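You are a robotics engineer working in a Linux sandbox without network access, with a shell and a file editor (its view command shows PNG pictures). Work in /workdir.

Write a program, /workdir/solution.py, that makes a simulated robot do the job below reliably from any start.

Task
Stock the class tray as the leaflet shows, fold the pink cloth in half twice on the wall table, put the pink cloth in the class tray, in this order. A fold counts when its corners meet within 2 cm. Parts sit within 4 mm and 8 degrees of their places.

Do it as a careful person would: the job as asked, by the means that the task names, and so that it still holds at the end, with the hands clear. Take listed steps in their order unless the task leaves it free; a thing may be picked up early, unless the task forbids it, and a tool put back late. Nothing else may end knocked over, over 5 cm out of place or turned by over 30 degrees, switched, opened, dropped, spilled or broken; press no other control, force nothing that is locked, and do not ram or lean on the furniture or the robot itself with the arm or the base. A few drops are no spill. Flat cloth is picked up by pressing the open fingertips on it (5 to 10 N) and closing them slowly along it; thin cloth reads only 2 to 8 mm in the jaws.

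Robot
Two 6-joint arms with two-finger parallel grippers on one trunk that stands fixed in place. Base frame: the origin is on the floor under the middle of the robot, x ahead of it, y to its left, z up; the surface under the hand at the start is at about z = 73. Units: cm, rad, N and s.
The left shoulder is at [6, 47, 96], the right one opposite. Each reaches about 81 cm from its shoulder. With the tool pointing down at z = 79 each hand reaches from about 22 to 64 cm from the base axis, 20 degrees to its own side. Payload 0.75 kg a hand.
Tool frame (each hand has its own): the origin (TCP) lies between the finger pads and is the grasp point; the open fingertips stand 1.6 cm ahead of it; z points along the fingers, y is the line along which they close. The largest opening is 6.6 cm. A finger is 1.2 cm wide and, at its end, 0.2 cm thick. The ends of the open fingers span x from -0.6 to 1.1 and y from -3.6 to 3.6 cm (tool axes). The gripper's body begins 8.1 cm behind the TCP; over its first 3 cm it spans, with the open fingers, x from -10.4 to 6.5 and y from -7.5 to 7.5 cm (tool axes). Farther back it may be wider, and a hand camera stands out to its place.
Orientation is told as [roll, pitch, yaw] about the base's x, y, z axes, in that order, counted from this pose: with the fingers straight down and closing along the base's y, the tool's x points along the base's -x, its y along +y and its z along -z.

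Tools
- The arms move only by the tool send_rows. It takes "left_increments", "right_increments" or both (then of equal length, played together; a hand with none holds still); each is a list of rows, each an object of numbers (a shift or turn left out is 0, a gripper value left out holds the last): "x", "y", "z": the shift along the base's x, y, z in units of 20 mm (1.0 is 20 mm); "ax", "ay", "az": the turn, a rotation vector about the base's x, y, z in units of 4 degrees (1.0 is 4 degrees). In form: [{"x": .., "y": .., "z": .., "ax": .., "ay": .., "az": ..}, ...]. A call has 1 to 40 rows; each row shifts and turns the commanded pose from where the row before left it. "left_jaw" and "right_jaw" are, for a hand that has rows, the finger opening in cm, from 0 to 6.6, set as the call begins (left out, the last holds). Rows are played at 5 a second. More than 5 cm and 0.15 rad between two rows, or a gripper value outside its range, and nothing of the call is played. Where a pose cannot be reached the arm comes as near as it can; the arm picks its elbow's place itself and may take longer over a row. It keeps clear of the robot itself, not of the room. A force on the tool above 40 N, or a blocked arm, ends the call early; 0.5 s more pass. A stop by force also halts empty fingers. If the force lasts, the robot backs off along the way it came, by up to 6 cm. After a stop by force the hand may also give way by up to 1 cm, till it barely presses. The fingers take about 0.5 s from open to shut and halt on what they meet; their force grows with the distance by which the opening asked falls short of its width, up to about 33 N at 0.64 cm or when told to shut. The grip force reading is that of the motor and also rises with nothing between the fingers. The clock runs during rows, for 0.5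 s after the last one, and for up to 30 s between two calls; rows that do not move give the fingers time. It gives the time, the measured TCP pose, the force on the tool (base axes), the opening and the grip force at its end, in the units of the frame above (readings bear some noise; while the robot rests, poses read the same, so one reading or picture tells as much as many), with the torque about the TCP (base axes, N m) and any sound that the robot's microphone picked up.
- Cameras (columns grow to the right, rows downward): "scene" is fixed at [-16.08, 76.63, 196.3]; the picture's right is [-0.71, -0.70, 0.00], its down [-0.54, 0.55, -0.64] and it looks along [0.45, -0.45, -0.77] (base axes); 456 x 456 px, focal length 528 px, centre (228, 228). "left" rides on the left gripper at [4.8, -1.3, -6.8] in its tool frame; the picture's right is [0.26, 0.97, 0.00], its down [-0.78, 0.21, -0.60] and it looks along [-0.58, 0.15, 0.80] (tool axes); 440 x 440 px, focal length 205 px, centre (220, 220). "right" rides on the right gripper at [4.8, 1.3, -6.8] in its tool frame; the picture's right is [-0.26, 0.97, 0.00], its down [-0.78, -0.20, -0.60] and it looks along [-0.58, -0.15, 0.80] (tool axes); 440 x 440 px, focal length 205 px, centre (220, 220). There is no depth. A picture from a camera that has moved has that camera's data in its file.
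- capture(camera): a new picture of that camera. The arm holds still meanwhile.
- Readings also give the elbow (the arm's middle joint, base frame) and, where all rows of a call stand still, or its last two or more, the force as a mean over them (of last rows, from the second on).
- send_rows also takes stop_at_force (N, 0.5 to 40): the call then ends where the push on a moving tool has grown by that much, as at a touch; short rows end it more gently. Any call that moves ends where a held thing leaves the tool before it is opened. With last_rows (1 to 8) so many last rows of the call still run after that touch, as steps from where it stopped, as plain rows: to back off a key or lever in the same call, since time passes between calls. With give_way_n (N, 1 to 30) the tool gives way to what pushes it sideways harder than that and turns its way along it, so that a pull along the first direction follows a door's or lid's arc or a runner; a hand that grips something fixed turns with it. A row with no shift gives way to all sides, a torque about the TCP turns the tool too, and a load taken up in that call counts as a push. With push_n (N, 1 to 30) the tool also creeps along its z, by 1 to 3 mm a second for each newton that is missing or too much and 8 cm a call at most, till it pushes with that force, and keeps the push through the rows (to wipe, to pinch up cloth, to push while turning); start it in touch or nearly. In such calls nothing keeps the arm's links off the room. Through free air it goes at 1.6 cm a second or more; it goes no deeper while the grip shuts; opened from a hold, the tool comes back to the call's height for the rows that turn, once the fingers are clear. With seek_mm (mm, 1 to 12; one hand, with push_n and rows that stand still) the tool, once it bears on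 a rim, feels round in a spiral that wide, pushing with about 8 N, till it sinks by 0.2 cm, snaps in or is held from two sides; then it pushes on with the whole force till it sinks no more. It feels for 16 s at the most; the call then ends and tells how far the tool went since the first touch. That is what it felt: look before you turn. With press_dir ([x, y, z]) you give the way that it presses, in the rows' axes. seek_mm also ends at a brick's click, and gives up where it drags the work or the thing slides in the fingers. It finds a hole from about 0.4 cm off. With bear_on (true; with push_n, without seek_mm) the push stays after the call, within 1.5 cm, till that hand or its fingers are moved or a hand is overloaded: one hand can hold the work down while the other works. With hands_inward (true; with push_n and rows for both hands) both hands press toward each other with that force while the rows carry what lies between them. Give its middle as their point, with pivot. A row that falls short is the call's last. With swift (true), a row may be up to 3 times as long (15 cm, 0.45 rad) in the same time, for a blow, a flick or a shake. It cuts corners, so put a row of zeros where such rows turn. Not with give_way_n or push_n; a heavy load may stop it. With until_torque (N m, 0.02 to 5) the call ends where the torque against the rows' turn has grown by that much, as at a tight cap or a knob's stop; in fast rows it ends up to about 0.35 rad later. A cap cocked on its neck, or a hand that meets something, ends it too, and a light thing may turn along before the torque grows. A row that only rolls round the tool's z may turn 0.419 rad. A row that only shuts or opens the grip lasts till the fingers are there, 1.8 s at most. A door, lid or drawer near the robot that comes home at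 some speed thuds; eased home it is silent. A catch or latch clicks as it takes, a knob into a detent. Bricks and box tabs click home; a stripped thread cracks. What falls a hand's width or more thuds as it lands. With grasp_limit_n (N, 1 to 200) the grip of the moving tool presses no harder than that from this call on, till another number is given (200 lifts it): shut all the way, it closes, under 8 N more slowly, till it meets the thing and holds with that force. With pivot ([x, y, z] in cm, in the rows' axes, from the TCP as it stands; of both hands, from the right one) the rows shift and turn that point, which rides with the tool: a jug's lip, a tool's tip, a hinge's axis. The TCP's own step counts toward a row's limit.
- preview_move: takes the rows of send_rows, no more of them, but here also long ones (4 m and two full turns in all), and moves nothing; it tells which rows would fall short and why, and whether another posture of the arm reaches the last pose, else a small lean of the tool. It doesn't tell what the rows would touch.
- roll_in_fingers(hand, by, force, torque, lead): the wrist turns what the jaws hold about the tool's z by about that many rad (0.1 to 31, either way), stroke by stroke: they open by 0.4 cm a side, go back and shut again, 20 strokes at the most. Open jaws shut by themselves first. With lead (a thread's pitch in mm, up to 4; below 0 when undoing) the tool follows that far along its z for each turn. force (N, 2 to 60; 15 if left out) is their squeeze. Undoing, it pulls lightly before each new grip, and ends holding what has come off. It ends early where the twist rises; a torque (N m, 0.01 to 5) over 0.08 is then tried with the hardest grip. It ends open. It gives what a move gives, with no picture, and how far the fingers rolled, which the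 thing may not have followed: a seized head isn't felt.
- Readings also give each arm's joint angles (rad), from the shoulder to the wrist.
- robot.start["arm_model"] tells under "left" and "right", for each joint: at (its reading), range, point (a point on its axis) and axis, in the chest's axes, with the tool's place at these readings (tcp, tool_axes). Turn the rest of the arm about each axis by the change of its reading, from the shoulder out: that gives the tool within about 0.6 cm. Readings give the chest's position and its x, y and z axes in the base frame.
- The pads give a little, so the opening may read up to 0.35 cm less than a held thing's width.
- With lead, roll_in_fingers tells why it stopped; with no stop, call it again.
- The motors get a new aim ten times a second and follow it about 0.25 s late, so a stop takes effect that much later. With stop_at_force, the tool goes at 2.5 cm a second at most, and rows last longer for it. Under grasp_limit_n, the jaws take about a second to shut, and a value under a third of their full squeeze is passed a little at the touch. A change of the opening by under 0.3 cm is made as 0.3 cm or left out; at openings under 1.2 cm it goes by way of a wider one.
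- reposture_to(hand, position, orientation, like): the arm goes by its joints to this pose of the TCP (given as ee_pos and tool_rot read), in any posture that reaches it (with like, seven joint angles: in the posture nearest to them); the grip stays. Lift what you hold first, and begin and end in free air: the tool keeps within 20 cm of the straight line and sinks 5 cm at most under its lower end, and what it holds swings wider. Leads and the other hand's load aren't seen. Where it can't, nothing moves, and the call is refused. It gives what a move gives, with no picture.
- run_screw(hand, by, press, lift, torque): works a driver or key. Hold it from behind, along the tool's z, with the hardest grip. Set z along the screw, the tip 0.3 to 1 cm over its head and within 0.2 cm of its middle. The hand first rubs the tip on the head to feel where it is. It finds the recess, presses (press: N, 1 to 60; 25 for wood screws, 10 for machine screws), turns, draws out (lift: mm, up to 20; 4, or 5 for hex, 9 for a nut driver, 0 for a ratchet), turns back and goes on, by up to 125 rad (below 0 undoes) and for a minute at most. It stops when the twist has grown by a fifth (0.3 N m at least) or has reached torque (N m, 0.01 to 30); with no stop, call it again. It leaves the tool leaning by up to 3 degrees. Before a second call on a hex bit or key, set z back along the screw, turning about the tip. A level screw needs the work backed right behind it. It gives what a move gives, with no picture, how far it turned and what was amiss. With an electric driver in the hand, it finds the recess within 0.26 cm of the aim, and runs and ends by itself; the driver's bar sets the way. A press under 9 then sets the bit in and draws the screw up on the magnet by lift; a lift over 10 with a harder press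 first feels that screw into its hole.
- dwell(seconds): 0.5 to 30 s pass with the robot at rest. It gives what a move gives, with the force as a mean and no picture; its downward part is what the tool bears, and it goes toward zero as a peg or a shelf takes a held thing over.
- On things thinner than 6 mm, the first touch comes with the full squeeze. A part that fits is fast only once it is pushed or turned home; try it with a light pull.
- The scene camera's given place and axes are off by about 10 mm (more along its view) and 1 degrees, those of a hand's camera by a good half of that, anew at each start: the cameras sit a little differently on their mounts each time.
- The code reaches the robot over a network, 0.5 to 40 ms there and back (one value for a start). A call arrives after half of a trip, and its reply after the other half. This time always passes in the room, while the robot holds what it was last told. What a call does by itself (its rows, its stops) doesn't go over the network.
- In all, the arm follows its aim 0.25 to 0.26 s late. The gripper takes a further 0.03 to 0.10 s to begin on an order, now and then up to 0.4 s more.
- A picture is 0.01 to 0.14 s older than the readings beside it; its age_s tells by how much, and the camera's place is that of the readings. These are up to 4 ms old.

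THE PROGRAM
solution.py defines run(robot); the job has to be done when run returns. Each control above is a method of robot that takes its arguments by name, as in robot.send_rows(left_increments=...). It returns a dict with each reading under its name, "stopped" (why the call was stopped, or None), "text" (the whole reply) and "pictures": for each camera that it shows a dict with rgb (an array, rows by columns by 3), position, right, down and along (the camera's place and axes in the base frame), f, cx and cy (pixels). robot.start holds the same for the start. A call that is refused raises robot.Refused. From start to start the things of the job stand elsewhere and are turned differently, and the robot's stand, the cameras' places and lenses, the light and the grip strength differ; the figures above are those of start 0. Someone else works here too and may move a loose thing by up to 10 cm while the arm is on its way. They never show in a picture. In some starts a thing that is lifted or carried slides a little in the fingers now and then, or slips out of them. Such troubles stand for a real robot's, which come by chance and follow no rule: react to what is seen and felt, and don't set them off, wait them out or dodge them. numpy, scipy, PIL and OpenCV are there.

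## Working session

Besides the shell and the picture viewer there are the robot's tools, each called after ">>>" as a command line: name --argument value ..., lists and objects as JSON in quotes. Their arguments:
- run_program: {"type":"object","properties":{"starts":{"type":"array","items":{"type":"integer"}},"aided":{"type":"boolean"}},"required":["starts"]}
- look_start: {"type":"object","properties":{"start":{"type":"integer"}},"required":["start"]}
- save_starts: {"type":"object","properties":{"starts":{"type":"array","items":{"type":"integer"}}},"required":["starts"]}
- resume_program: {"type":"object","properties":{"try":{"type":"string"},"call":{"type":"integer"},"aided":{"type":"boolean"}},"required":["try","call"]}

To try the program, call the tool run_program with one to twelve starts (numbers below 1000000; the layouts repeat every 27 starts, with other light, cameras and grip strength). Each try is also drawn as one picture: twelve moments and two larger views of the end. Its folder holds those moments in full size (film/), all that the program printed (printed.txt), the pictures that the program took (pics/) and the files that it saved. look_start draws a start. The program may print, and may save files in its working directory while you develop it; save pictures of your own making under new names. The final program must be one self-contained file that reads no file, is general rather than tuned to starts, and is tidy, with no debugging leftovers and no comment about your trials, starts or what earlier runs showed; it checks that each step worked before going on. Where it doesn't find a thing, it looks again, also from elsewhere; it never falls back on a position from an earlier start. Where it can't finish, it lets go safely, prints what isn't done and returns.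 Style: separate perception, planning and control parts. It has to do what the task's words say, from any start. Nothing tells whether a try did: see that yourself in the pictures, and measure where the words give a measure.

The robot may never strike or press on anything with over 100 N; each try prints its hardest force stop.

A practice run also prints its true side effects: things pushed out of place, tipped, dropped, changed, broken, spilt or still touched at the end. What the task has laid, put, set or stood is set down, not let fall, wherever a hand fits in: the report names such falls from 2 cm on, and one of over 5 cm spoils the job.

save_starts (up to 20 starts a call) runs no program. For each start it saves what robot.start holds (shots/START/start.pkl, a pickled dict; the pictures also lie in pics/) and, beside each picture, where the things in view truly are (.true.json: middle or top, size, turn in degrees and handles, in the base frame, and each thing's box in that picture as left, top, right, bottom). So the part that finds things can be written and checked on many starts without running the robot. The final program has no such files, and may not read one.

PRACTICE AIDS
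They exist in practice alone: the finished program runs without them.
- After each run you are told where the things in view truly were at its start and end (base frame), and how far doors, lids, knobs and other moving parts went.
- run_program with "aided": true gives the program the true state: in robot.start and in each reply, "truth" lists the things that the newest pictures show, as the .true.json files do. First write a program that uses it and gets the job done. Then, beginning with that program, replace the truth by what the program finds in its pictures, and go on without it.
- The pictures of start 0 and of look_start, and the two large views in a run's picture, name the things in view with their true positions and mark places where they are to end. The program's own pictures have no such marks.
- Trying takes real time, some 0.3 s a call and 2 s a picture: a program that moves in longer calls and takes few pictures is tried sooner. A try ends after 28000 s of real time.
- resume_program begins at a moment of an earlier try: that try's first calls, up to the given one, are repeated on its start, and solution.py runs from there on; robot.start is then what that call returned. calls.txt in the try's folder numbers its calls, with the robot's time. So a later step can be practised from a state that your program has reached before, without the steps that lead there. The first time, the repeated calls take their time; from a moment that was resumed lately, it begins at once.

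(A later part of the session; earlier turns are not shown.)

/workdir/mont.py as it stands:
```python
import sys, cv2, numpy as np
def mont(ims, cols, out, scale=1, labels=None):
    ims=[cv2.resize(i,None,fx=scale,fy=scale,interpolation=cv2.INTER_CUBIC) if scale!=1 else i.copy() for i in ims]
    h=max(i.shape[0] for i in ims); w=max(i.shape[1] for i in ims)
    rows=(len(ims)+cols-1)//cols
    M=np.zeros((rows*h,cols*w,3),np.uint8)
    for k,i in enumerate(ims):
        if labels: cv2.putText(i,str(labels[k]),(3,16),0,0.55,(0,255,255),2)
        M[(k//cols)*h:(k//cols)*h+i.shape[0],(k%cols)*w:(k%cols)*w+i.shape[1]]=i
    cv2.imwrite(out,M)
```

View /workdir/v/b.png

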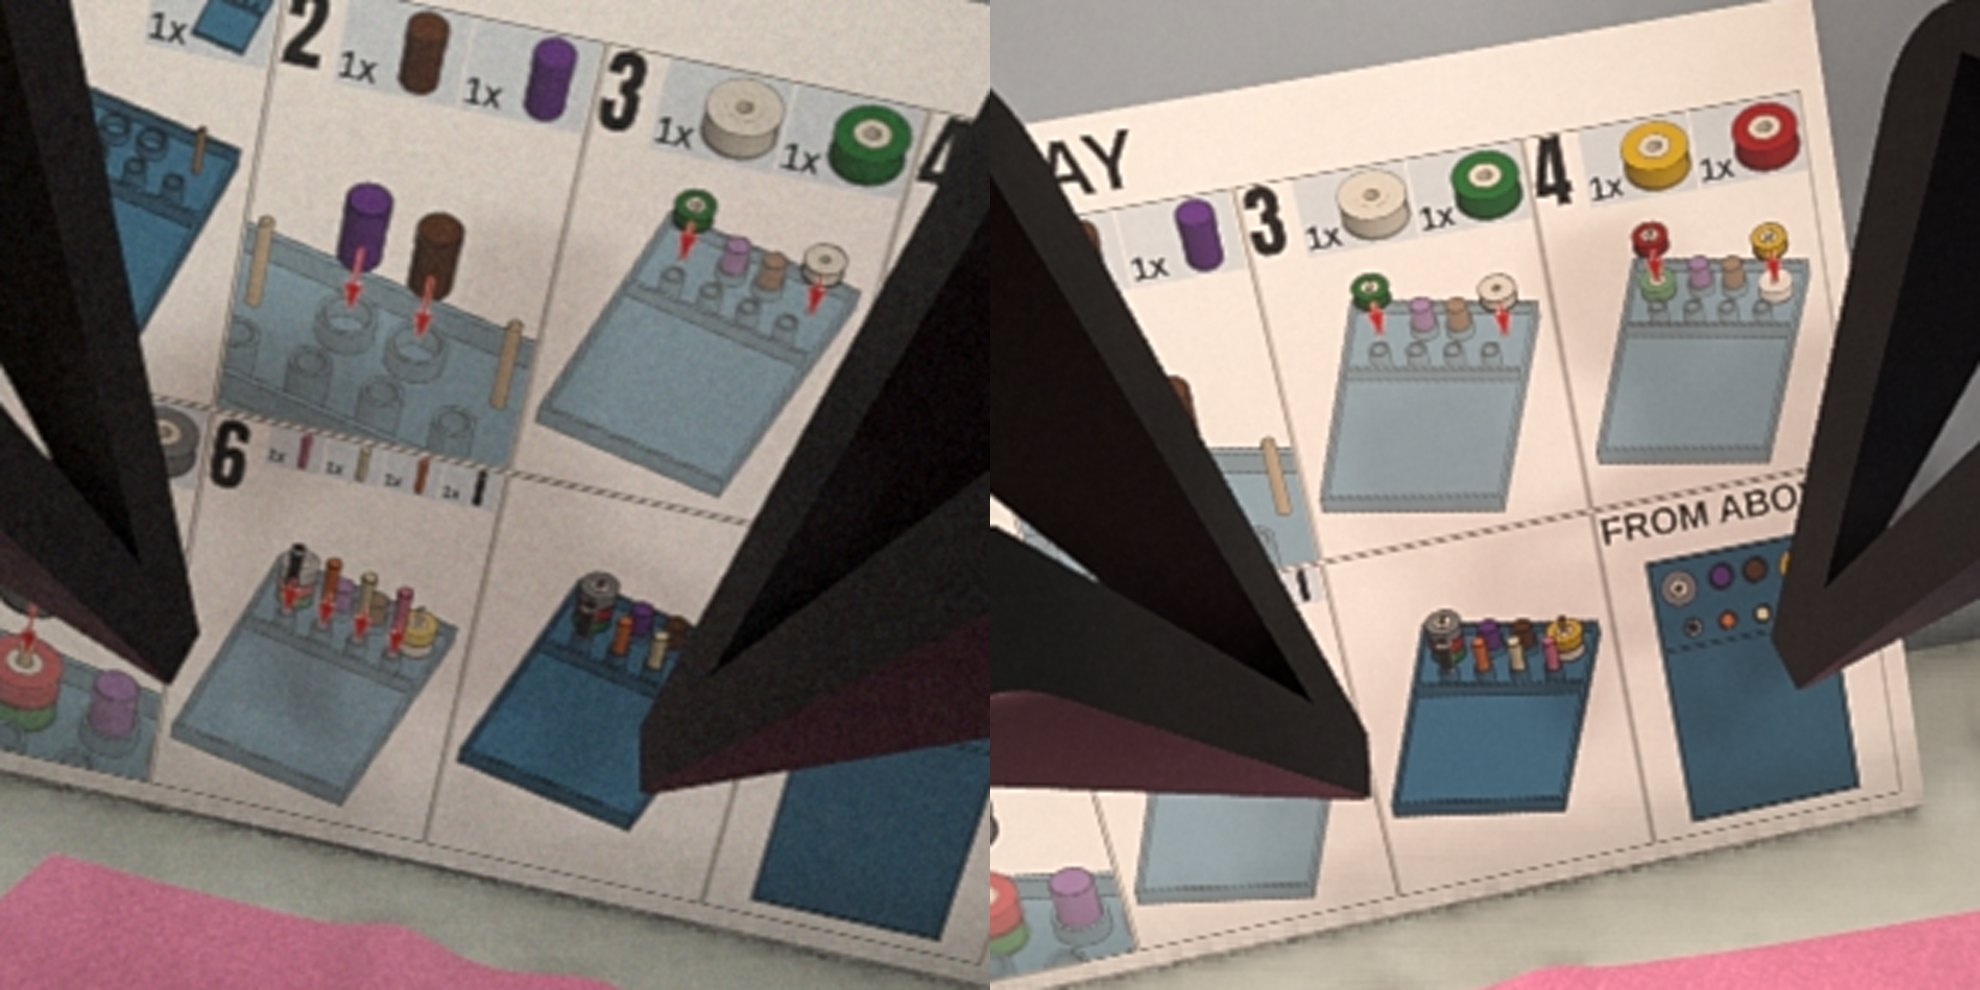

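View /workdir/v/c.png

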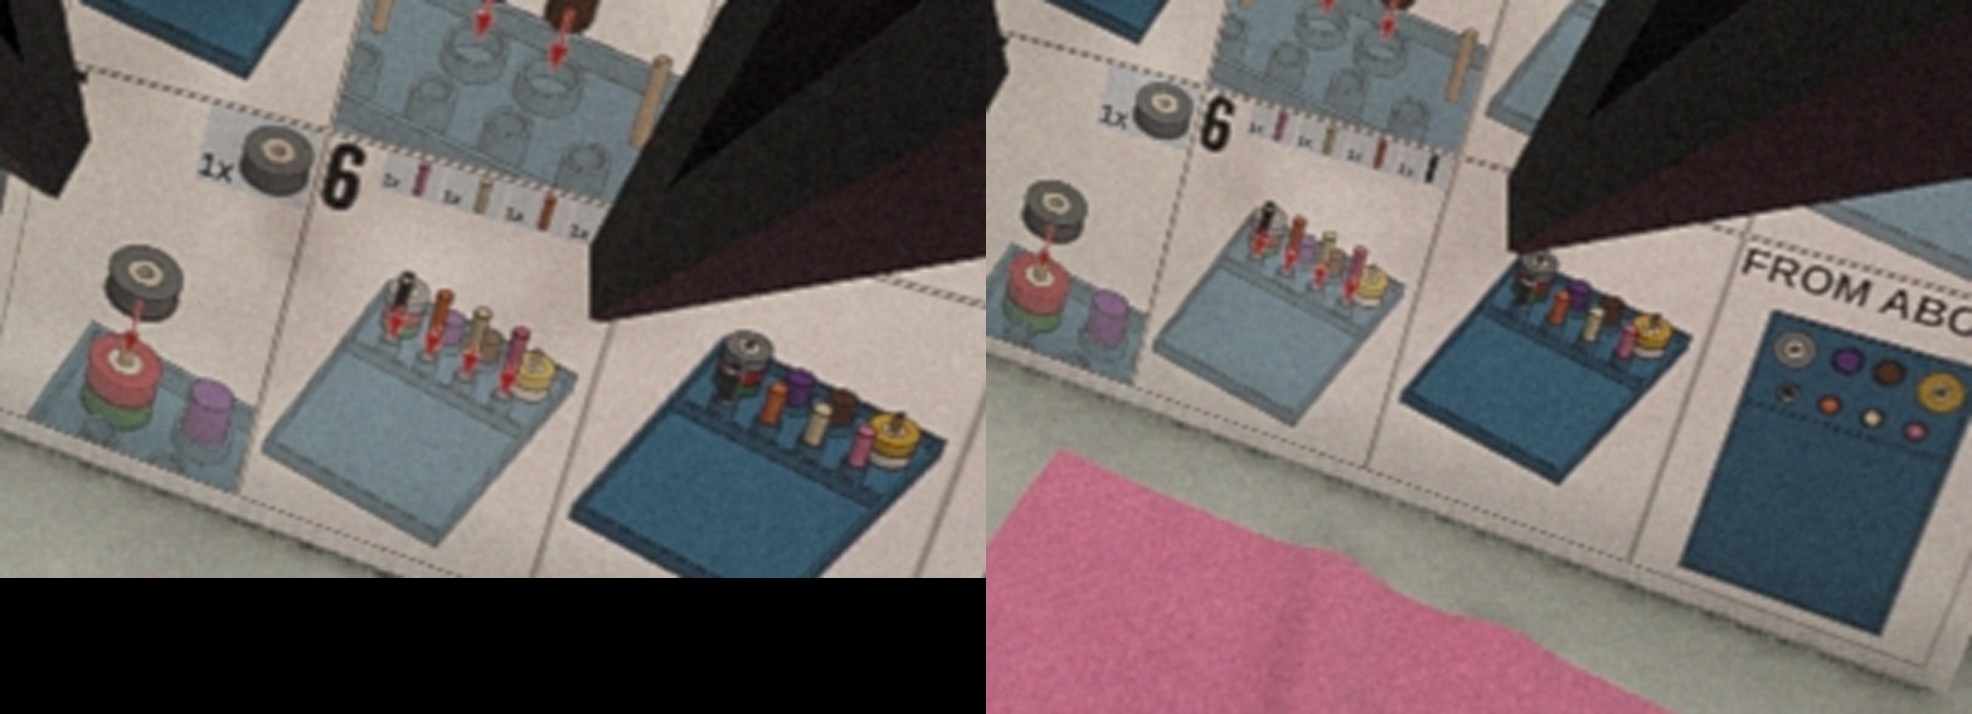

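```bash
cd /workdir; pip list 2>/dev/null | head -40; which gcc g++ cc; cat runs/003_start0/calls.txt | head -8; cat > k0.py <<'E'
import pickle, numpy as np
from scipy.spatial.transform import Rotation as Rot
np.set_printoptions(precision=3,suppress=True,linewidth=150)
s=pickle.load(open('shots/0/start.pkl','rb'))
L=pickle.load(open('runs/003_start0/log.pkl','rb'))
R0=np.diag([-1.,1,-1])
def fk(m,q):
    R=np.eye(3);t=np.zeros(3)
    for a,p,q0,qi in zip(m['axis'],m['point'],m['at'],q):
        a=np.array(a);p=np.array(p)
        if not a.any(): continue
        Ri=Rot.from_rotvec(a/np.linalg.norm(a)*(qi-q0)).as_matrix()
        t=t+R@(p-Ri@p);R=R@Ri
    return R@np.array(m['tcp'])+t+[0,0,96],R@np.array(m['tool_axes']).T
for h in('left','right'):
    m=s['arm_model'][h]
    p,R=fk(m,[0]*7);print(h,p,R)
    for r in L:
        if h+'_ee_pos' in r:
            p,R=fk(m,r[h+'_joint angles'])
            Rm=Rot.from_euler('xyz',r[h+'_tool_rot']).as_matrix()@R0
            print(p-r[h+'_ee_pos'],np.degrees(Rot.from_matrix(R@Rm.T).as_rotvec()),r[h+'_joint angles'])
last=None
for r in L:
    if 'left_ee_pos' in r: last=r
    else:
        for h,p in r['pictures'].items():
            if h=='scene':continue
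            Rm=Rot.from_euler('xyz',last[h+'_tool_rot']).as_matrix()@R0
            print(h,Rm.T@(p['position']-last[h+'_ee_pos']),Rm.T@p['right'],Rm.T@p['down'],Rm.T@p['along'],p['f'])
E
python3 k0.py
```

```text
1 1.7 s send_rows
2 1.7 s capture
3 3.0 s send_rows
4 3.0 s capture
5 4.5 s send_rows
6 4.5 s capture
7 5.4 s send_rows
8 5.4 s capture
left [ 11.948  47.001 175.964] [[ 1.     0.001 -0.001]
 [-0.001  1.     0.   ]
 [ 0.001 -0.     1.   ]]
[ 0.007 -0.058 -0.025] [-0.058 -0.064 -0.005] [0.876, 0.124, 0.0, 1.379, 0.0, 1.649, 0.873]
[-0.015  0.01   0.005] [-0.001 -0.001  0.019] [0.939, 0.26, 0.0, 1.466, -0.37, 1.168, 1.042]
[ 0.01   0.046 -0.036] [-0.004 -0.005  0.099] [0.794, 0.517, 0.0, 1.323, -0.524, 0.922, 1.028]
[ 0.011  0.01  -0.034] [-0.047  0.041  0.012] [0.71, 0.599, 0.0, 1.283, -0.513, 0.846, 0.967]
[ 0.049  0.035 -0.003] [-0.054  0.008  0.097] [0.757, 0.773, 0.0, 1.176, -0.482, 0.731, 0.871]
[0.016 0.    0.004] [ 0.119 -0.052 -0.029] [0.344, 0.049, 0.0, 1.733, 0.003, 1.368, 0.342]
[-0.028  0.05   0.005] [-0.017  0.067  0.018] [0.34, 0.045, 0.0, 1.737, 0.007, 1.372, 0.34]
[-0.008  0.04   0.005] [-0.017  0.067  0.018] [0.34, 0.045, 0.0, 1.737, 0.007, 1.372, 0.34]
[0.004 0.    0.002] [-0.017 -0.047  0.018] [0.34, 0.044, 0.0, 1.738, 0.007, 1.372, 0.34]
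[ 0.014 -0.01  -0.008] [-0.017 -0.047 -0.097] [0.34, 0.044, 0.0, 1.738, 0.007, 1.372, 0.34]
[-0.004 -0.007 -0.018] [ 0.021  0.061 -0.098] [0.34, 0.044, 0.0, 1.738, 0.007, 1.374, 0.34]
[-0.001 -0.014  0.045] [-0.017 -0.047 -0.098] [0.34, 0.042, 0.0, 1.738, 0.007, 1.374, 0.34]
right [ 11.948 -46.995 175.972] [[ 1.    -0.001 -0.001]
 [ 0.001  1.     0.   ]
 [ 0.001 -0.     1.   ]]
[-0.009 -0.013 -0.048] [-0.048  0.076  0.004] [0.536, -0.049, 0.0, 1.84, 0.005, 1.37, 0.536]
[ 0.031 -0.006  0.015] [ 0.011 -0.022 -0.054] [0.534, -0.052, 0.0, 1.843, 0.005, 1.368, 0.536]
[-0.004 -0.023 -0.043] [-0.162  0.077 -0.052] [0.534, -0.052, 0.0, 1.845, 0.005, 1.368, 0.536]
[-0.004 -0.013 -0.043] [-0.162  0.077 -0.052] [0.534, -0.052, 0.0, 1.845, 0.005, 1.368, 0.536]
[-0.021  0.027  0.024] [-0.008  0.035 -0.077] [0.534, -0.054, 0.0, 1.845, 0.007, 1.368, 0.536]
[-0.005 -0.037 -0.044] [-0.037  0.084 -0.192] [0.532, -0.054, 0.0, 1.847, 0.007, 1.367, 0.536]
[ 0.048 -0.018  0.111] [ 0.09  -0.044 -0.077] [0.904, 0.86, 0.0, 0.698, -0.417, 1.138, 0.82]
[0.008 0.003 0.027] [ 0.078 -0.064 -0.065] [0.84, 0.949, 0.0, 0.752, -0.426, 0.977, 0.819]
[ 0.02  -0.032  0.009] [ 0.031  0.001 -0.022] [0.375, 0.436, 0.0, 1.363, 0.007, 1.358, 0.377]
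[ 0.026  0.009 -0.012] [-0.013 -0.066  0.036] [0.318, 0.773, 0.0, 1.103, 0.012, 1.272, 0.316]
[ 0.009 -0.037 -0.039] [-0.061  0.042 -0.024] [0.293, 0.747, 0.0, 1.272, 0.01, 0.82, 0.024]
[0.015 0.009 0.027] [-0.002 -0.083  0.037] [0.356, 0.447, 0.0, 1.347, 0.012, 1.365, 0.347]
right [ 4.738  1.267 -6.767] [-0.254  0.967 -0.001] [-0.777 -0.204 -0.596] [-0.576 -0.151  0.803] 205.2
left [ 4.697 -1.373 -6.73 ] [ 0.258  0.966 -0.001] [-0.775  0.207 -0.597] [-0.576  0.155  0.803] 205.2
left [ 4.724 -1.327 -6.731] [ 0.258  0.966 -0.002] [-0.775  0.206 -0.597] [-0.577  0.156  0.802] 205.2
left [ 4.7   -1.32  -6.733] [ 0.258  0.966 -0.002] [-0.776  0.206 -0.597] [-0.576  0.155  0.803] 205.2
left [ 4.706 -1.333 -6.724] [ 0.259  0.966 -0.002] [-0.776  0.206 -0.596] [-0.576  0.156  0.803] 205.2
left [ 4.701 -1.334 -6.775] [ 0.258  0.966 -0.002] [-0.775  0.206 -0.597] [-0.577  0.155  0.802] 205.2
right [ 4.745  1.262 -6.776] [-0.255  0.967 -0.002] [-0.776 -0.205 -0.596] [-0.577 -0.15   0.803] 205.2
right [ 4.774  1.276 -6.77 ] [-0.255  0.967 -0.002] [-0.776 -0.206 -0.597] [-0.577 -0.15   0.802] 205.2
right [ 4.754  1.241 -6.765] [-0.253  0.967 -0.001] [-0.777 -0.204 -0.595] [-0.576 -0.15   0.803] 205.2
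right [ 4.751  1.277 -6.742] [-0.254  0.967 -0.001] [-0.777 -0.204 -0.596] [-0.577 -0.151  0.803] 205.2
right [ 4.777  1.254 -6.77 ] [-0.253  0.967 -0.001] [-0.777 -0.204 -0.596] [-0.577 -0.15   0.803] 205.2which: no gcc in (/usr/local/sbin:/usr/local/bin:/usr/sbin:/usr/bin:/sbin:/bin)
which: no g++ in (/usr/local/sbin:/usr/local/bin:/usr/sbin:/usr/bin:/sbin:/bin)
which: no cc in (/usr/local/sbin:/usr/local/bin:/usr/sbin:/usr/bin:/sbin:/bin)
```

```bash
cd /workdir; cat > base.py <<'E'
import numpy as np, pickle, time
from scipy.spatial.transform import Rotation as Rot
np.set_printoptions(precision=2,suppress=True,linewidth=170)
R0=np.diag([-1.,1,-1])
def rot_of(rpy): return Rot.from_euler('xyz',rpy).as_matrix()@R0
def tool(az,tilt,roll=0):
    return Rot.from_euler('z',az,degrees=True).as_matrix()@Rot.from_euler('y',-tilt,degrees=True).as_matrix()@Rot.from_euler('z',roll,degrees=True).as_matrix()@R0
LOG=[]
class A:
    def __init__(s,robot):
        s.r=robot; s.last=robot.start
        s.cmd={h:(np.array(s.last[h+'_ee_pos']),rot_of(s.last[h+'_tool_rot'])) for h in('left','right')}
    def pose(s,h): return np.array(s.last[h+'_ee_pos']),rot_of(s.last[h+'_tool_rot'])
    def go(s,h,p,R=None,step=3.5,still=0,quiet=False,**kw):
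        p0,Q=s.cmd[h]; p=np.array(p,float)
        if R is None: R=Q
        rv=Rot.from_matrix(R@Q.T).as_rotvec()
        n=int(max(1,np.ceil(np.linalg.norm(p-p0)/step),np.ceil(np.linalg.norm(rv)/0.13)))
        d=(p-p0)/n/2; a=np.degrees(rv)/n/4
        rows=[dict(x=d[0],y=d[1],z=d[2],ax=a[0],ay=a[1],az=a[2])]*n+[{}]*still
        t=time.time()
        s.last=s.r.send_rows(**{h+'_increments':rows},**kw)
        s.cmd[h]=(p,R)
        pm,Rm=s.pose(h)
        if not quiet: print(h,'go',p,'err',np.round(pm-p,2),np.round(np.degrees(Rot.from_matrix(Rm@R.T).as_rotvec()),2),s.last['stopped'],'F',s.last[h+'_contact_force'],'w',s.last[h+'_width'],'t',s.last['t'],round(time.time()-t,2))
        LOG.append(dict(s.last,cmd=dict(s.cmd)))
    def jaw(s,h,w,n=3,**kw):
        s.last=s.r.send_rows(**{h+'_increments':[{}]*n,h+'_jaw':w},**kw); LOG.append(dict(s.last,cmd=dict(s.cmd)))
    def cap(s,c):
        r=s.r.capture(camera=c); LOG.append(dict(r,state={k:v for k,v in s.last.items() if k not in('pictures','truth')})); return r
    def save(s): pickle.dump(LOG,open('log.pkl','wb'))
E
cat base.py > solution.py; cat >> solution.py <<'E'
def run(robot):
    a=A(robot)
    T=robot.start['truth']
    tray=[t for t in T if t['name']=='class tray' and 'centre' in t][0]
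    tab=[t for t in T if t['name']=='wall table']
    cl=[t for t in T if t['name']=='pink cloth'][0]
    tx,ty=tray['centre'][:2]
    rng=np.random.default_rng(1)
    # fingers against the cloth
    for h,y in(('left',12),('right',-4)):
        if h=='right': a.go('left',[36,40,100],tool(0,0))
        else: a.go('right',[35,-30,100],tool(0,0))
        a.go(h,[42,y,95],tool(0,0)); a.go(h,[42,y,82],tool(0,-10))
        for w in(6.6,4.5,2.0,0,6.6):
            a.jaw(h,w); a.cap(h)
        a.go(h,[42,y,95],tool(0,0))
    a.go('right',[42,-30,95],tool(0,0),right_jaw=6.6)
    def reach(h,p,R):
        w=np.array(p)-20*R[:,2]-[6,47 if h=='left' else -47,96]
        return 25<np.linalg.norm(w)<58
    k=0
    while k<22:
        p=[tx+rng.uniform(-10,12),ty+rng.uniform(-8,6),rng.uniform(83,94)]
        R=tool(rng.uniform(-30,40),rng.uniform(-10,35),rng.uniform(-15,15))
        if not reach('right',p,R): continue
        a.go('right',p,R); a.cap('right'); k+=1
    a.go('right',[42,-30,95],tool(0,0))
    k=0
    by=cl['centre'][1]+37
    while k<16:
        p=[rng.uniform(34,60),by+rng.uniform(-8,10),rng.uniform(85,100)]
        R=tool(rng.uniform(-40,40),rng.uniform(-20,25),rng.uniform(-15,15))
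        if not reach('left',p,R): continue
        a.go('left',p,R); a.cap('left'); k+=1
    a.save()
E
(for i in $(seq 1 60); do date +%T; ps aux --sort=-%cpu | head -4 | cut -c1-150; sleep 5; done > v/top.log 2>&1 &)
```

```text
(no output)
```

>>> run_program --starts '[0,1,3,6]' --aided true

```text
start 0: the program ran to its end; ended at 90 s after 106 calls; force stops 0; side effects: none; picture: runs/004_start0/film.png
truly, at the start (base frame, cm): class tray middle [53.4, -29.7, 76.4], turned -93.0 degrees; ribbon spool middle [43.7, 37.9, 74.5], turned 152.0 degrees; ribbon spool middle [48.1, 51.1, 74.2], turned -62.0 degrees; ribbon spool middle [45.3, 25.8, 73.9], turned 90.0 degrees; ribbon spool middle [36.4, 48.5, 74.4], turned -161.0 degrees; ribbon spool middle [73.2, 49.2, 73.9], turned -35.0 degrees; stamen tube middle [35.3, 34.2, 76.4], turned -33.0 degrees; stamen tube middle [38.0, 26.5, 73.9], turned 175.0 degrees; stamen tube middle [51.9, 33.8, 77.0], turned -110.0 degrees; stamen tube middle [72.5, 34.0, 76.4], turned -66.0 degrees; tint pot middle [57.7, 36.3, 75.7], turned -70.0 degrees; tint pot middle [59.5, 43.9, 75.7], turned 123.0 degrees; pink cloth middle [49.1, 2.8, 73.1], its own corners [[35.4, 19.5, 73.1], [35.0, -13.7, 73.1], [62.6, -13.5, 73.1], [63.2, 18.7, 73.1]], 98% lying open; wall table top [56.0, 5.0, 73.0], turned -90.0 degrees; class tray top [47.6, -29.4, 73.5], turned -93.0 degrees
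truly, at the end (base frame, cm): class tray middle [53.4, -29.7, 76.4], turned -93.0 degrees; ribbon spool middle [43.7, 37.9, 74.5], turned 152.0 degrees; ribbon spool middle [48.1, 51.1, 74.2], turned -62.0 degrees; ribbon spool middle [45.3, 25.8, 73.9], turned 90.0 degrees; ribbon spool middle [36.4, 48.5, 74.4], turned -161.0 degrees; ribbon spool middle [73.2, 49.2, 73.9], turned -35.0 degrees; stamen tube middle [35.3, 34.2, 76.4], turned -33.0 degrees; stamen tube middle [38.0, 26.5, 73.9], turned 175.0 degrees; stamen tube middle [51.9, 33.8, 77.0], turned -110.0 degrees; stamen tube middle [72.5, 34.0, 76.4], turned -66.0 degrees; tint pot middle [57.7, 36.3, 75.7], turned -70.0 degrees; tint pot middle [59.5, 43.9, 75.7], turned 123.0 degrees; pink cloth middle [49.1, 2.8, 73.1], its own corners [[35.4, 19.5, 73.1], [35.0, -13.7, 73.1], [62.6, -13.5, 73.1], [63.2, 18.7, 73.1]], 98% lying open; wall table top [56.0, 5.0, 73.0], turned -90.0 degrees; class tray top [47.6, -29.4, 73.5], turned -93.0 degrees; parts board middle [52.2, 39.5, 74.1], turned -90.0 degrees
0.93  0.13 -1.5 ] [ 0.28  2.21 -0.11] None F [13.8, 3.7, -3.2] w 6.6 t 56.2 1.39
right go [ 56.3  -25.94  90.99] err [-0.58 -0.25  0.36] [ 0.51 -0.24  0.5 ] None F [-12.5, -6.0, -2.3] w 6.6 t 57.6 1.8
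right go [ 45.81 -34.85  86.12] err [-0.49  0.07 -0.29] [0.06 1.28 0.03] None F [9.2, 3.7, -4.1] w 6.6 t 59.2 1.62
right go [ 58.57 -30.7   83.85] err [-0.46  0.06  0.23] [ 0.48 -0.07  0.24] None F [-14.3, -3.8, 0.2] w 6.6 t 60.5 1.71
right go [ 54.53 -26.71  86.25] err [-0.49 -0.25 -1.57] [ 0.03  2.31 -0.49] None F [13.6, 5.4, -3.2] w 6.6 t 61.8 1.57
right go [ 42. -30.  95.] err [ 0.24 -0.02 -0.49] [0.23 0.57 0.11] None F [10.5, 4.0, -1.7] w 6.6 t 63.4 2.08
left go [38.88 38.86 88.48] err [-0.12  0.07  0.83] [ 0.08 -1.26 -0.5 ] None F [1.8, -0.5, 4.9] w 6.6 t 65.1 2.63
left go [50.26 44.29 92.82] err [-0.3  -0.25  0.19] [-0.9   0.01 -0.16] None F [-12.1, 0.3, -3.1] w 6.6 t 67.0 2.55
left go [39.23 49.59 96.37] err [ 0.15 -0.09 -0.27] [-0.97  1.59 -0.15] None F [10.4, 0.1, 2.1] w 6.6 t 68.3 1.66
left go [43.92 40.87 85.25] err [0.06 0.11 0.7 ] [-0.9  -0.33 -0.17] None F [2.3, -0.1, 5.4] w 6.6 t 70.0 2.2
left go [53.45 39.77 88.14] err [-0.44 -0.03  0.15] [ 0.12 -0.64  0.03] None F [-15.5, 0.9, 0.0] w 6.6 t 72.1 3.4
left go [59.97 36.52 97.74] err [-0.2   0.16 -2.04] [-0.07  2.35  0.02] None F [17.8, -3.7, 0.9] w 6.6 t 73.9 2.45
left go [43.43 45.49 85.4 ] err [ 0.03  0.02 -0.84] [-1.03  1.53 -0.07] None F [12.2, -0.8, -3.2] w 6.6 t 75.8 2.92
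left go [37.32 35.81 93.43] err [ 0.16  0.27 -0.16] [-0.36  1.26  0.08] None F [11.1, -2.8, -0.3] w 6.6 t 77.3 2.01
left go [56.39 44.98 94.03] err [-0.64 -0.33  0.2 ] [-0.74  0.55  0.01] None F [-13.1, -0.4, -2.4] w 6.6 t 79.2 2.78
left go [35.96 49.13 93.1 ] err [ 0.11 -0.25  0.18] [-0.63  0.24 -0.49] None F [10.7, 0.0, -0.7] w 6.6 t 81.1 2.5
left go [34.88 35.16 95.12] err [-0.09  0.24  0.47] [-0.17 -0.62  0.07] None F [-9.4, 4.4, -1.8] w 6.6 t 82.6 1.57
left go [38.01 40.99 87.16] err [-0.04 -0.24  1.13] [-0.63 -0.91  0.24] None F [1.4, -1.1, 4.9] w 6.6 t 83.8 1.3
left go [35.2  34.95 87.88] err [-0.12  0.23  0.02] [-0.18  0.84  0.23] None F [9.9, -4.5, -2.0] w 6.6 t 84.7 1.53
left go [58.81 46.14 95.07] err [-0.34 -0.11  0.25] [-0.81  0.27 -0.27] None F [-12.7, 1.6, -2.6] w 6.6 t 86.8 3.26
left go [37.07 38.28 86.4 ] err [-0.01  0.22 -0.09] [-0.3   1.    0.31] None F [10.0, -0.9, -4.6] w 6.6 t 88.9 2.55
left go [41.5  33.56 96.11] err [-0.54  0.12 -0.94] [-0.1   1.75 -0.22] None F [0.3, -0.5, -6.5] w 6.6 t 90.2 2.0

start 1: the program ran to its end; ended at 93 s after 106 calls; force stops 0; side effects: none; picture: runs/004_start1/film.png
truly, at the start (base frame, cm): class tray middle [58.3, -30.8, 76.4], turned -88.0 degrees; ribbon spool middle [35.8, 43.5, 74.3], turned 88.0 degrees; ribbon spool middle [53.8, 51.9, 73.9], turned 106.0 degrees; ribbon spool middle [40.4, 51.0, 74.2], turned -170.0 degrees; ribbon spool middle [48.6, 32.9, 74.5], turned -166.0 degrees; ribbon spool middle [40.9, 26.0, 73.9], turned -171.0 degrees; stamen tube middle [75.9, 39.3, 76.4], turned 57.0 degrees; stamen tube middle [56.9, 26.5, 73.9], turned 169.0 degrees; stamen tube middle [60.5, 52.0, 76.4], turned 2.0 degrees; stamen tube middle [47.2, 26.2, 76.4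], turned -57.0 degrees; tint pot middle [74.5, 48.4, 75.1], turned 117.0 degrees; tint pot middle [53.3, 39.5, 75.7], turned 139.0 degrees; pink cloth middle [51.6, 3.7, 73.1], its own corners [[36.9, 19.6, 73.1], [38.5, -13.7, 73.1], [66.3, -11.8, 73.4], [64.8, 20.3, 73.1]], 100% lying open; wall table top [56.0, 5.0, 73.0], turned -90.0 degrees; class tray top [52.6, -31.0, 73.5], turned -88.0 degrees; parts board middle [52.2, 39.5, 74.1], turned -90.0 degrees
truly, at the end (base frame, cm): class tray middle [58.3, -30.8, 76.4], turned -88.0 degrees; ribbon spool middle [35.8, 43.5, 74.3], turned 88.0 degrees; ribbon spool middle [53.8, 51.9, 73.9], turned 106.0 degrees; ribbon spool middle [40.4, 51.0, 74.2], turned -170.0 degrees; ribbon spool middle [48.6, 32.9, 74.5], turned -166.0 degrees; ribbon spool middle [40.9, 26.0, 73.9], turned -171.0 degrees; stamen tube middle [75.9, 39.3, 76.4], turned 57.0 degrees; stamen tube middle [56.9, 26.5, 73.9], turned 169.0 degrees; stamen tube middle [60.5, 52.0, 76.4], turned 2.0 degrees; stamen tube middle [47.2, 26.2, 76.4], turned -57.0 degrees; tint pot middle [74.5, 48.4, 75.1], turned 117.0 degrees; tint pot middle [53.3, 39.5, 75.7], turned 139.0 degrees; pink cloth middle [51.6, 3.7, 73.1], its own corners [[36.9, 19.6, 73.1], [38.5, -13.7, 73.1], [66.3, -11.8, 73.4], [64.8, 20.3, 73.1]], 100% lying open; wall table top [56.0, 5.0, 73.0], turned -90.0 degrees; class tray top [52.6, -31.0, 73.5], turned -88.0 degrees; parts board middle [52.2, 39.5, 74.1], turned -90.0 degrees
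.96 0.29 0.37] None F [-20.3, -6.8, -2.1] w 6.55 t 56.8 2.13
right go [ 52.73 -24.96  91.34] err [-0.14 -0.02 -1.28] [-0.35  1.48  0.1 ] None F [14.9, 8.2, -1.7] w 6.55 t 58.2 1.75
right go [ 56.69 -31.75  83.18] err [-0.06  0.24  0.99] [ 0.89 -0.49  0.01] None F [2.8, 1.3, 4.4] w 6.55 t 59.5 1.49
right go [ 56.28 -28.15  83.29] err [-0.38 -0.17  0.51] [ 0.72 -0.65 -0.38] None F [-14.3, -6.4, 0.3] w 6.55 t 60.9 1.2
right go [ 51.11 -35.68  89.18] err [-0.21  0.31 -0.74] [0.52 1.7  0.41] None F [11.5, 4.1, -2.5] w 6.55 t 62.2 1.17
right go [ 42. -30.  95.] err [-0.24 -0.12 -0.83] [ 0.    1.32 -0.11] None F [-1.8, -0.7, -5.5] w 6.55 t 63.7 1.42
left go [56.39 45.88 94.03] err [-0.58 -0.2   0.04] [-0.7   0.91 -0.13] None F [-11.6, 0.0, -0.8] w 6.57 t 65.6 2.52
left go [35.96 50.03 93.1 ] err [ 0.21 -0.23  0.13] [-0.55  0.09 -0.37] None F [9.6, 0.5, -1.1] w 6.57 t 67.5 1.96
left go [34.88 36.06 95.12] err [-0.25  0.22  0.45] [ 0.01 -0.61  0.04] None F [-9.0, 2.9, -3.1] w 6.57 t 69.1 1.8
left go [38.01 41.89 87.16] err [ 0.05 -0.23  0.9 ] [-0.5  -0.5   0.34] None F [2.7, 0.0, 4.3] w 6.57 t 70.2 1.64
left go [35.2  35.85 87.88] err [-0.03  0.13 -0.02] [ 0.03  0.73 -0.06] None F [8.7, -3.5, -2.4] w 6.57 t 71.2 1.18
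left go [58.81 47.04 95.07] err [-0.55 -0.29  0.03] [-0.76  0.04 -0.15] None F [-13.4, 1.6, -3.0] w 6.57 t 73.3 2.21
left go [37.07 39.18 86.4 ] err [0.03 0.17 0.03] [-0.18  0.37  0.3 ] None F [9.5, -2.8, -4.1] w 6.57 t 75.4 2.12
left go [41.5  34.46 96.11] err [-0.41  0.09 -0.75] [-0.1   1.75  0.01] None F [0.0, 0.7, -7.2] w 6.57 t 76.8 1.16
left go [45.17 45.03 87.35] err [-0.37 -0.17  0.52] [-0.86 -0.1   0.48] None F [-12.0, 0.2, -0.4] w 6.57 t 78.4 1.63
left go [39.63 40.16 91.95] err [-0.07  0.16 -0.1 ] [-0.12  0.61 -0.01] None F [11.1, -1.2, 0.3] w 6.57 t 80.2 2.44
left go [55.48 33.81 86.39] err [-0.64  0.18  0.15] [ 0.01  0.19 -0.22] None F [-12.2, 4.1, 1.0] w 6.57 t 81.9 2.12
left go [37.44 39.66 90.09] err [ 0.1  -0.16 -0.03] [0.22 0.15 0.29] None F [8.6, -3.7, -2.4] w 6.57 t 83.6 2.13
left go [58.1  43.9  86.75] err [-0.54 -0.27  0.22] [-0.88  0.62  0.37] None F [-15.3, 1.2, -0.7] w 6.57 t 86.0 2.62
left go [50.43 43.79 85.48] err [-0.4   0.02 -0.76] [ 0.25  1.08 -0.21] None F [12.2, -1.9, -2.9] w 6.57 t 88.7 4.54
left go [51.43 45.17 87.46] err [-0.4  -0.02  0.35] [-1.1   0.19  0.88] None F [-14.5, 2.0, 0.0] w 6.57 t 91.2 2.9
left go [50.79 49.74 90.24] err [-0.53 -0.2  -1.02] [-0.69  1.51 -0.31] None F [-4.0, 0.2, -4.8] w 6.57 t 92.8 1.33

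start 3: the program ran to its end; ended at 95 s after 106 calls; force stops 0; side effects: none; picture: runs/004_start3/film.png
truly, at the start (base frame, cm): class tray middle [51.9, -31.5, 76.4], turned -90.0 degrees; ribbon spool middle [51.1, 30.3, 74.5], turned -39.0 degrees; ribbon spool middle [44.3, 42.1, 74.5], turned 59.0 degrees; ribbon spool middle [42.8, 28.4, 74.3], turned -56.0 degrees; ribbon spool middle [66.1, 29.9, 73.9], turned 19.0 degrees; ribbon spool middle [69.2, 39.4, 73.9], turned 43.0 degrees; stamen tube middle [31.8, 31.0, 77.0], turned -46.0 degrees; stamen tube middle [36.4, 29.8, 77.0], turned 139.0 degrees; stamen tube middle [48.9, 51.8, 76.4], turned -14.0 degrees; stamen tube middle [69.7, 50.4, 76.4], turned -81.0 degrees; tint pot middle [33.9, 52.8, 75.1], turned 10.0 degrees; tint pot middle [42.3, 52.1, 75.1], turned -87.0 degrees; pink cloth middle [45.5, 3.9, 73.1], its own corners [[30.0, 19.0, 73.1], [33.2, -14.1, 73.1], [60.7, -10.8, 73.1], [57.8, 21.2, 73.1]], 99% lying open; wall table top [51.1, 5.0, 73.0], turned -90.0 degrees; class tray top [46.1, -31.5, 73.5], turned -90.0 degrees; parts board middle [46.7, 38.9, 74.1], turned -90.0 degrees
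truly, at the end (base frame, cm): class tray middle [51.9, -31.5, 76.4], turned -90.0 degrees; ribbon spool middle [51.1, 30.3, 74.5], turned -39.0 degrees; ribbon spool middle [44.3, 42.1, 74.5], turned 59.0 degrees; ribbon spool middle [42.8, 28.4, 74.3], turned -56.0 degrees; ribbon spool middle [66.1, 29.9, 73.9], turned 19.0 degrees; ribbon spool middle [69.2, 39.4, 73.9], turned 43.0 degrees; stamen tube middle [31.8, 31.0, 77.0], turned -46.0 degrees; stamen tube middle [36.4, 29.8, 77.0], turned 139.0 degrees; stamen tube middle [48.9, 51.8, 76.4], turned -14.0 degrees; stamen tube middle [69.7, 50.4, 76.4], turned -81.0 degrees; tint pot middle [33.9, 52.8, 75.1], turned 10.0 degrees; tint pot middle [42.3, 52.1, 75.1], turned -87.0 degrees; pink cloth middle [45.5, 3.9, 73.1], its own corners [[30.0, 19.0, 73.1], [33.2, -14.1, 73.1], [60.7, -10.8, 73.1], [57.8, 21.2, 73.1]], 99% lying open; wall table top [51.1, 5.0, 73.0], turned -90.0 degrees; class tray top [46.1, -31.5, 73.5], turned -90.0 degrees; parts board middle [46.7, 38.9, 74.1], turned -90.0 degrees
24] [ 0.22  2.09 -0.01] None F [14.1, 4.5, -1.8] w 6.6 t 58.2 1.09
right go [ 54.8  -27.74  90.99] err [-0.35 -0.35  0.03] [ 0.32 -0.38 -0.05] None F [-13.6, -5.9, -1.7] w 6.6 t 59.7 2.16
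right go [ 44.31 -36.65  86.12] err [-0.17  0.09 -0.62] [ 0.04  1.05 -0.32] None F [11.0, 3.6, -2.8] w 6.6 t 61.3 1.79
right go [ 63.28 -28.65  91.7 ] err [-0.48 -0.17  0.02] [ 0.84  0.97 -0.28] None F [-18.6, -6.5, -2.3] w 6.6 t 63.3 1.82
right go [ 57.07 -32.5   83.85] err [-0.03  0.14  0.72] [ 0.61 -0.89  0.53] None F [2.0, 0.8, 3.0] w 6.6 t 65.3 2.41
right go [ 42. -30.  95.] err [ 0.19 -0.1  -0.64] [ 0.17  0.86 -0.4 ] None F [10.9, 3.9, -0.8] w 6.6 t 67.1 2.51
left go [47.16 47.03 89.43] err [-0.72 -0.34  0.55] [-0.4   0.08 -0.26] None F [-11.3, -0.4, -0.6] w 6.6 t 68.7 1.97
left go [38.88 39.96 88.48] err [-0.15  0.32 -0.27] [ 0.81  0.77 -0.12] None F [12.2, -1.3, -2.2] w 6.6 t 70.3 1.79
left go [50.26 45.39 92.82] err [-0.16 -0.24  0.23] [-0.4  -0.24  0.17] None F [-13.5, 0.1, -3.6] w 6.6 t 72.3 2.39
left go [39.23 50.69 96.37] err [ 0.27 -0.18 -0.12] [-0.78  0.77 -0.04] None F [10.3, 0.8, 2.9] w 6.6 t 73.7 1.63
left go [43.92 41.97 85.25] err [-0.09  0.15  1.09] [-0.48 -0.79  0.15] None F [2.3, 0.4, 6.1] w 6.6 t 75.2 1.73
left go [53.45 40.87 88.14] err [-0.26 -0.02  0.26] [ 0.71 -0.74 -0.37] None F [-16.2, 0.8, -1.4] w 6.6 t 77.4 2.5
left go [59.97 37.62 97.74] err [-0.08  0.24 -1.81] [0.02 2.43 0.4 ] None F [10.0, -0.7, -1.3] w 6.6 t 79.2 2.77
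left go [43.43 46.59 85.4 ] err [-0.23 -0.08 -0.2 ] [-0.43  1.24  0.11] None F [12.7, -0.9, -2.8] w 6.6 t 81.2 2.98
left go [37.32 36.91 93.43] err [-0.06  0.09  0.06] [-0.22  0.9   0.12] None F [10.7, -3.7, 1.6] w 6.6 t 82.6 2.14
left go [56.39 46.08 94.03] err [-0.42 -0.13  0.18] [-0.9   0.06 -0.03] None F [-14.6, -1.4, -3.2] w 6.6 t 84.6 2.81
left go [35.96 50.23 93.1 ] err [ 0.49 -0.39  0.03] [-0.23 -0.2  -0.71] None F [11.1, 1.1, -2.1] w 6.6 t 86.6 2.68
left go [34.88 36.26 95.12] err [-0.1   0.18  0.52] [ 0.15 -0.69 -0.16] None F [-10.1, 3.5, -2.9] w 6.6 t 88.2 1.53
left go [38.01 42.09 87.16] err [-0.02 -0.18  1.27] [-0.35 -0.77  0.44] None F [1.3, -0.7, 5.0] w 6.6 t 89.4 1.49
left go [35.2  36.05 87.88] err [-0.11  0.3   0.3 ] [0.36 0.83 0.34] None F [10.3, -3.8, -1.0] w 6.6 t 90.4 1.24
left go [58.81 47.24 95.07] err [-0.38 -0.09  0.33] [-0.28  0.09 -0.31] None F [-13.5, 0.1, -1.8] w 6.6 t 92.7 2.38
left go [37.07 39.38 86.4 ] err [ 0.2   0.33 -0.14] [-0.18  0.14  0.18] None F [10.8, -1.6, -3.1] w 6.6 t 94.9 2.46

start 6: the program ran to its end; ended at 93 s after 106 calls; force stops 0; side effects: none; picture: runs/004_start6/film.png
truly, at the start (base frame, cm): class tray middle [54.1, -35.1, 76.4], turned 96.0 degrees; ribbon spool middle [31.1, 22.8, 74.2], turned 25.0 degrees; ribbon spool middle [40.9, 46.0, 74.2], turned -35.0 degrees; ribbon spool middle [30.4, 37.5, 74.3], turned -5.0 degrees; ribbon spool middle [69.5, 35.1, 73.9], turned -56.0 degrees; ribbon spool middle [54.4, 47.5, 73.9], turned -151.0 degrees; stamen tube middle [44.8, 29.5, 77.0], turned 24.0 degrees; stamen tube middle [66.1, 31.8, 73.8], turned 87.0 degrees; stamen tube middle [53.5, 26.3, 77.0], turned -6.0 degrees; stamen tube middle [44.4, 35.8, 77.0],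 turned -97.0 degrees; tint pot middle [32.3, 30.1, 75.7], turned -103.0 degrees; tint pot middle [68.1, 42.4, 75.1], turned -100.0 degrees; pink cloth middle [45.7, 1.5, 73.1], its own corners [[31.8, 18.0, 73.1], [31.7, -15.2, 73.1], [59.4, -14.6, 73.1], [59.6, 17.5, 73.1]], 98% lying open; wall table top [51.0, 0.0, 73.0], turned -90.0 degrees; class tray top [59.8, -34.5, 73.5], turned 96.0 degrees; parts board middle [47.2, 34.5, 74.1], turned -90.0 degrees
truly, at the end (base frame, cm): class tray middle [54.1, -35.1, 76.4], turned 96.0 degrees; ribbon spool middle [31.1, 22.8, 74.2], turned 25.0 degrees; ribbon spool middle [40.9, 46.0, 74.2], turned -35.0 degrees; ribbon spool middle [30.4, 37.5, 74.3], turned -5.0 degrees; ribbon spool middle [69.5, 35.1, 73.9], turned -56.0 degrees; ribbon spool middle [54.4, 47.5, 73.9], turned -151.0 degrees; stamen tube middle [66.1, 31.8, 73.8], turned 87.0 degrees; stamen tube middle [53.5, 26.3, 77.0], turned -6.0 degrees; stamen tube middle [44.4, 35.8, 77.0], turned -97.0 degrees; tint pot middle [32.3, 30.1, 75.7], turned -103.0 degrees; tint pot middle [68.1, 42.4, 75.1], turned -100.0 degrees; pink cloth middle [45.7, 1.5, 73.1], its own corners [[31.8, 18.0, 73.1], [31.7, -15.2, 73.1], [59.4, -14.6, 73.1], [59.6, 17.5, 73.1]], 98% lying open; class tray top [59.8, -34.5, 73.5], turned 96.0 degrees; parts board middle [47.2, 34.5, 74.1], turned -90.0 degrees; leaflet middle [68.1, 1.4, 87.7], turned -88.0 degrees
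 2.03 0.33] None F [14.0, 2.3, -3.2] w 6.59 t 56.9 1.18
right go [ 57.   -31.34  90.99] err [-0.25 -0.14  0.12] [ 0.41 -0.51 -0.02] None F [-12.7, -5.4, -1.6] w 6.59 t 58.3 1.49
right go [ 46.51 -40.25  86.12] err [-0.32  0.2  -0.67] [ 0.39  1.13 -0.07] None F [10.0, 2.3, -2.5] w 6.59 t 59.9 1.56
right go [ 65.48 -32.25  91.7 ] err [-0.36 -0.15 -0.04] [ 0.95  0.63 -0.25] None F [-16.7, -3.4, -2.2] w 6.59 t 61.8 2.12
right go [ 59.27 -36.1   83.85] err [-0.09  0.24  0.16] [ 0.51 -0.77  0.35] None F [1.4, 0.7, 0.9] w 6.59 t 63.8 2.75
right go [ 42. -30.  95.] err [ 0.12 -0.08 -0.57] [-0.11  0.8  -0.17] None F [11.4, 4.8, -2.0] w 6.59 t 65.8 2.58
left go [47.16 44.63 89.43] err [-0.61 -0.18  0.49] [-0.42  0.19 -0.38] None F [-9.3, 0.9, 0.7] w 6.59 t 67.3 1.78
left go [38.88 37.56 88.48] err [-0.02  0.1  -0.11] [ 0.8   0.6  -0.28] None F [10.1, -2.4, -1.7] w 6.59 t 69.0 1.92
left go [50.26 42.99 92.82] err [-0.27 -0.16  0.31] [-0.91 -0.11  0.3 ] None F [-11.9, 1.0, -2.0] w 6.59 t 70.8 2.43
left go [39.23 48.29 96.37] err [ 0.22 -0.1   0.07] [-0.88  1.03 -0.12] None F [8.1, 1.4, 2.0] w 6.59 t 72.1 1.51
left go [43.92 39.57 85.25] err [0.08 0.15 0.95] [-0.69 -0.36 -0.13] None F [1.7, -0.7, 4.1] w 6.59 t 73.7 1.7
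left go [53.45 38.47 88.14] err [-0.21 -0.02  0.32] [ 0.37 -0.65 -0.39] None F [-15.1, 0.6, -0.8] w 6.59 t 75.8 2.63
left go [59.97 35.22 97.74] err [-0.    0.14 -1.73] [-0.02  2.07  0.31] None F [12.8, -3.8, 0.5] w 6.59 t 77.5 1.74
left go [43.43 44.19 85.4 ] err [-0.19 -0.1  -0.29] [-0.49  1.19  0.29] None F [11.3, -1.3, -2.7] w 6.59 t 79.5 3.34
left go [37.32 34.51 93.43] err [0.09 0.18 0.1 ] [-0.21  1.02  0.12] None F [8.0, -4.1, 1.1] w 6.59 t 80.8 1.53
left go [56.39 43.68 94.03] err [-0.3  -0.12  0.24] [-0.98  0.03  0.01] None F [-11.7, -0.2, -2.0] w 6.59 t 82.7 2.15
left go [35.96 47.83 93.1 ] err [ 0.23 -0.17  0.3 ] [-0.22  0.05 -0.41] None F [9.8, -0.5, -1.6] w 6.59 t 84.8 2.3
left go [34.88 33.86 95.12] err [-0.17  0.39  0.69] [-0.01 -1.05  0.25] None F [-8.0, 4.3, -2.9] w 6.59 t 86.3 1.99
left go [38.01 39.69 87.16] err [ 0.02 -0.12  1.14] [-0.58 -0.79  0.29] None F [0.8, -0.9, 4.8] w 6.59 t 87.4 1.49
left go [35.2  33.65 87.88] err [-0.05  0.21  0.18] [ 0.12  0.46 -0.06] None F [10.2, -3.7, -1.6] w 6.59 t 88.5 1.07
left go [58.81 44.84 95.07] err [-0.37 -0.22  0.24] [-0.58 -0.03 -0.32] None F [-12.4, 0.7, -1.8] w 6.59 t 90.7 2.36
left go [37.07 36.98 86.4 ] err [-0.1   0.19  0.09] [0.04 0.49 0.38] None F [11.1, -2.1, -1.8] w 6.59 t 92.8 2.85
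```

```bash
cd /workdir; sed -n 16,40p v/top.log; ls runs
```

```text
09:52:17
USER       PID %CPU %MEM    VSZ   RSS TTY      STAT START   TIME COMMAND
root         1  0.2  0.3  64644 12616 ?        S<Ll 09:38   0:02 /process_api --firecracker-init --addr 0.0.0.0:2024 --max-ws-buffer-size 32768 --bloc
root       676  0.1  0.0      0     0 ?        I    09:38   0:01 [kdamond.0]
09:52:22
USER       PID %CPU %MEM    VSZ   RSS TTY      STAT START   TIME COMMAND
root         1  0.2  0.3  64644 12616 ?        S<Ll 09:38   0:02 /process_api --firecracker-init --addr 0.0.0.0:2024 --max-ws-buffer-size 32768 --bloc
root       676  0.1  0.0      0     0 ?        I    09:38   0:01 [kdamond.0]
09:52:27
USER       PID %CPU %MEM    VSZ   RSS TTY      STAT START   TIME COMMAND
root         1  0.2  0.3  65188 12952 ?        S<Ll 09:38   0:02 /process_api --firecracker-init --addr 0.0.0.0:2024 --max-ws-buffer-size 32768 --bloc
root       676  0.1  0.0      0     0 ?        I    09:38   0:01 [kdamond.0]
09:52:32
USER       PID %CPU %MEM    VSZ   RSS TTY      STAT START   TIME COMMAND
09:52:37
USER       PID %CPU %MEM    VSZ   RSS TTY      STAT START   TIME COMMAND
003_start0
004_start0
004_start1
004_start3
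004_start6
```

```bash
cd /workdir; cat > ld.py <<'E'
import pickle,glob,numpy as np,cv2
from mont import mont
np.set_printoptions(precision=2,suppress=True,linewidth=170)
def caps(run):
    L=pickle.load(open(f'runs/{run}/log.pkl','rb'))
    out=[]
    for r in L:
        if r.get('pictures'):
            (c,p),=r['pictures'].items()
            out.append(dict(p,cam=c,state=r.get('state'),truth=r.get('truth')))
    return out
def up(p): return np.ascontiguousarray(p['rgb'][::-1,::-1,::-1])
E
python3 -c "
from ld import *
C=caps('004_start0')
mont([up(p) for p in C[:4]+C[5:9]]+[up(p) for p in C[10:18]],4,'v/b.png',1,list(range(16)))
"
```

```text
(no output)
```

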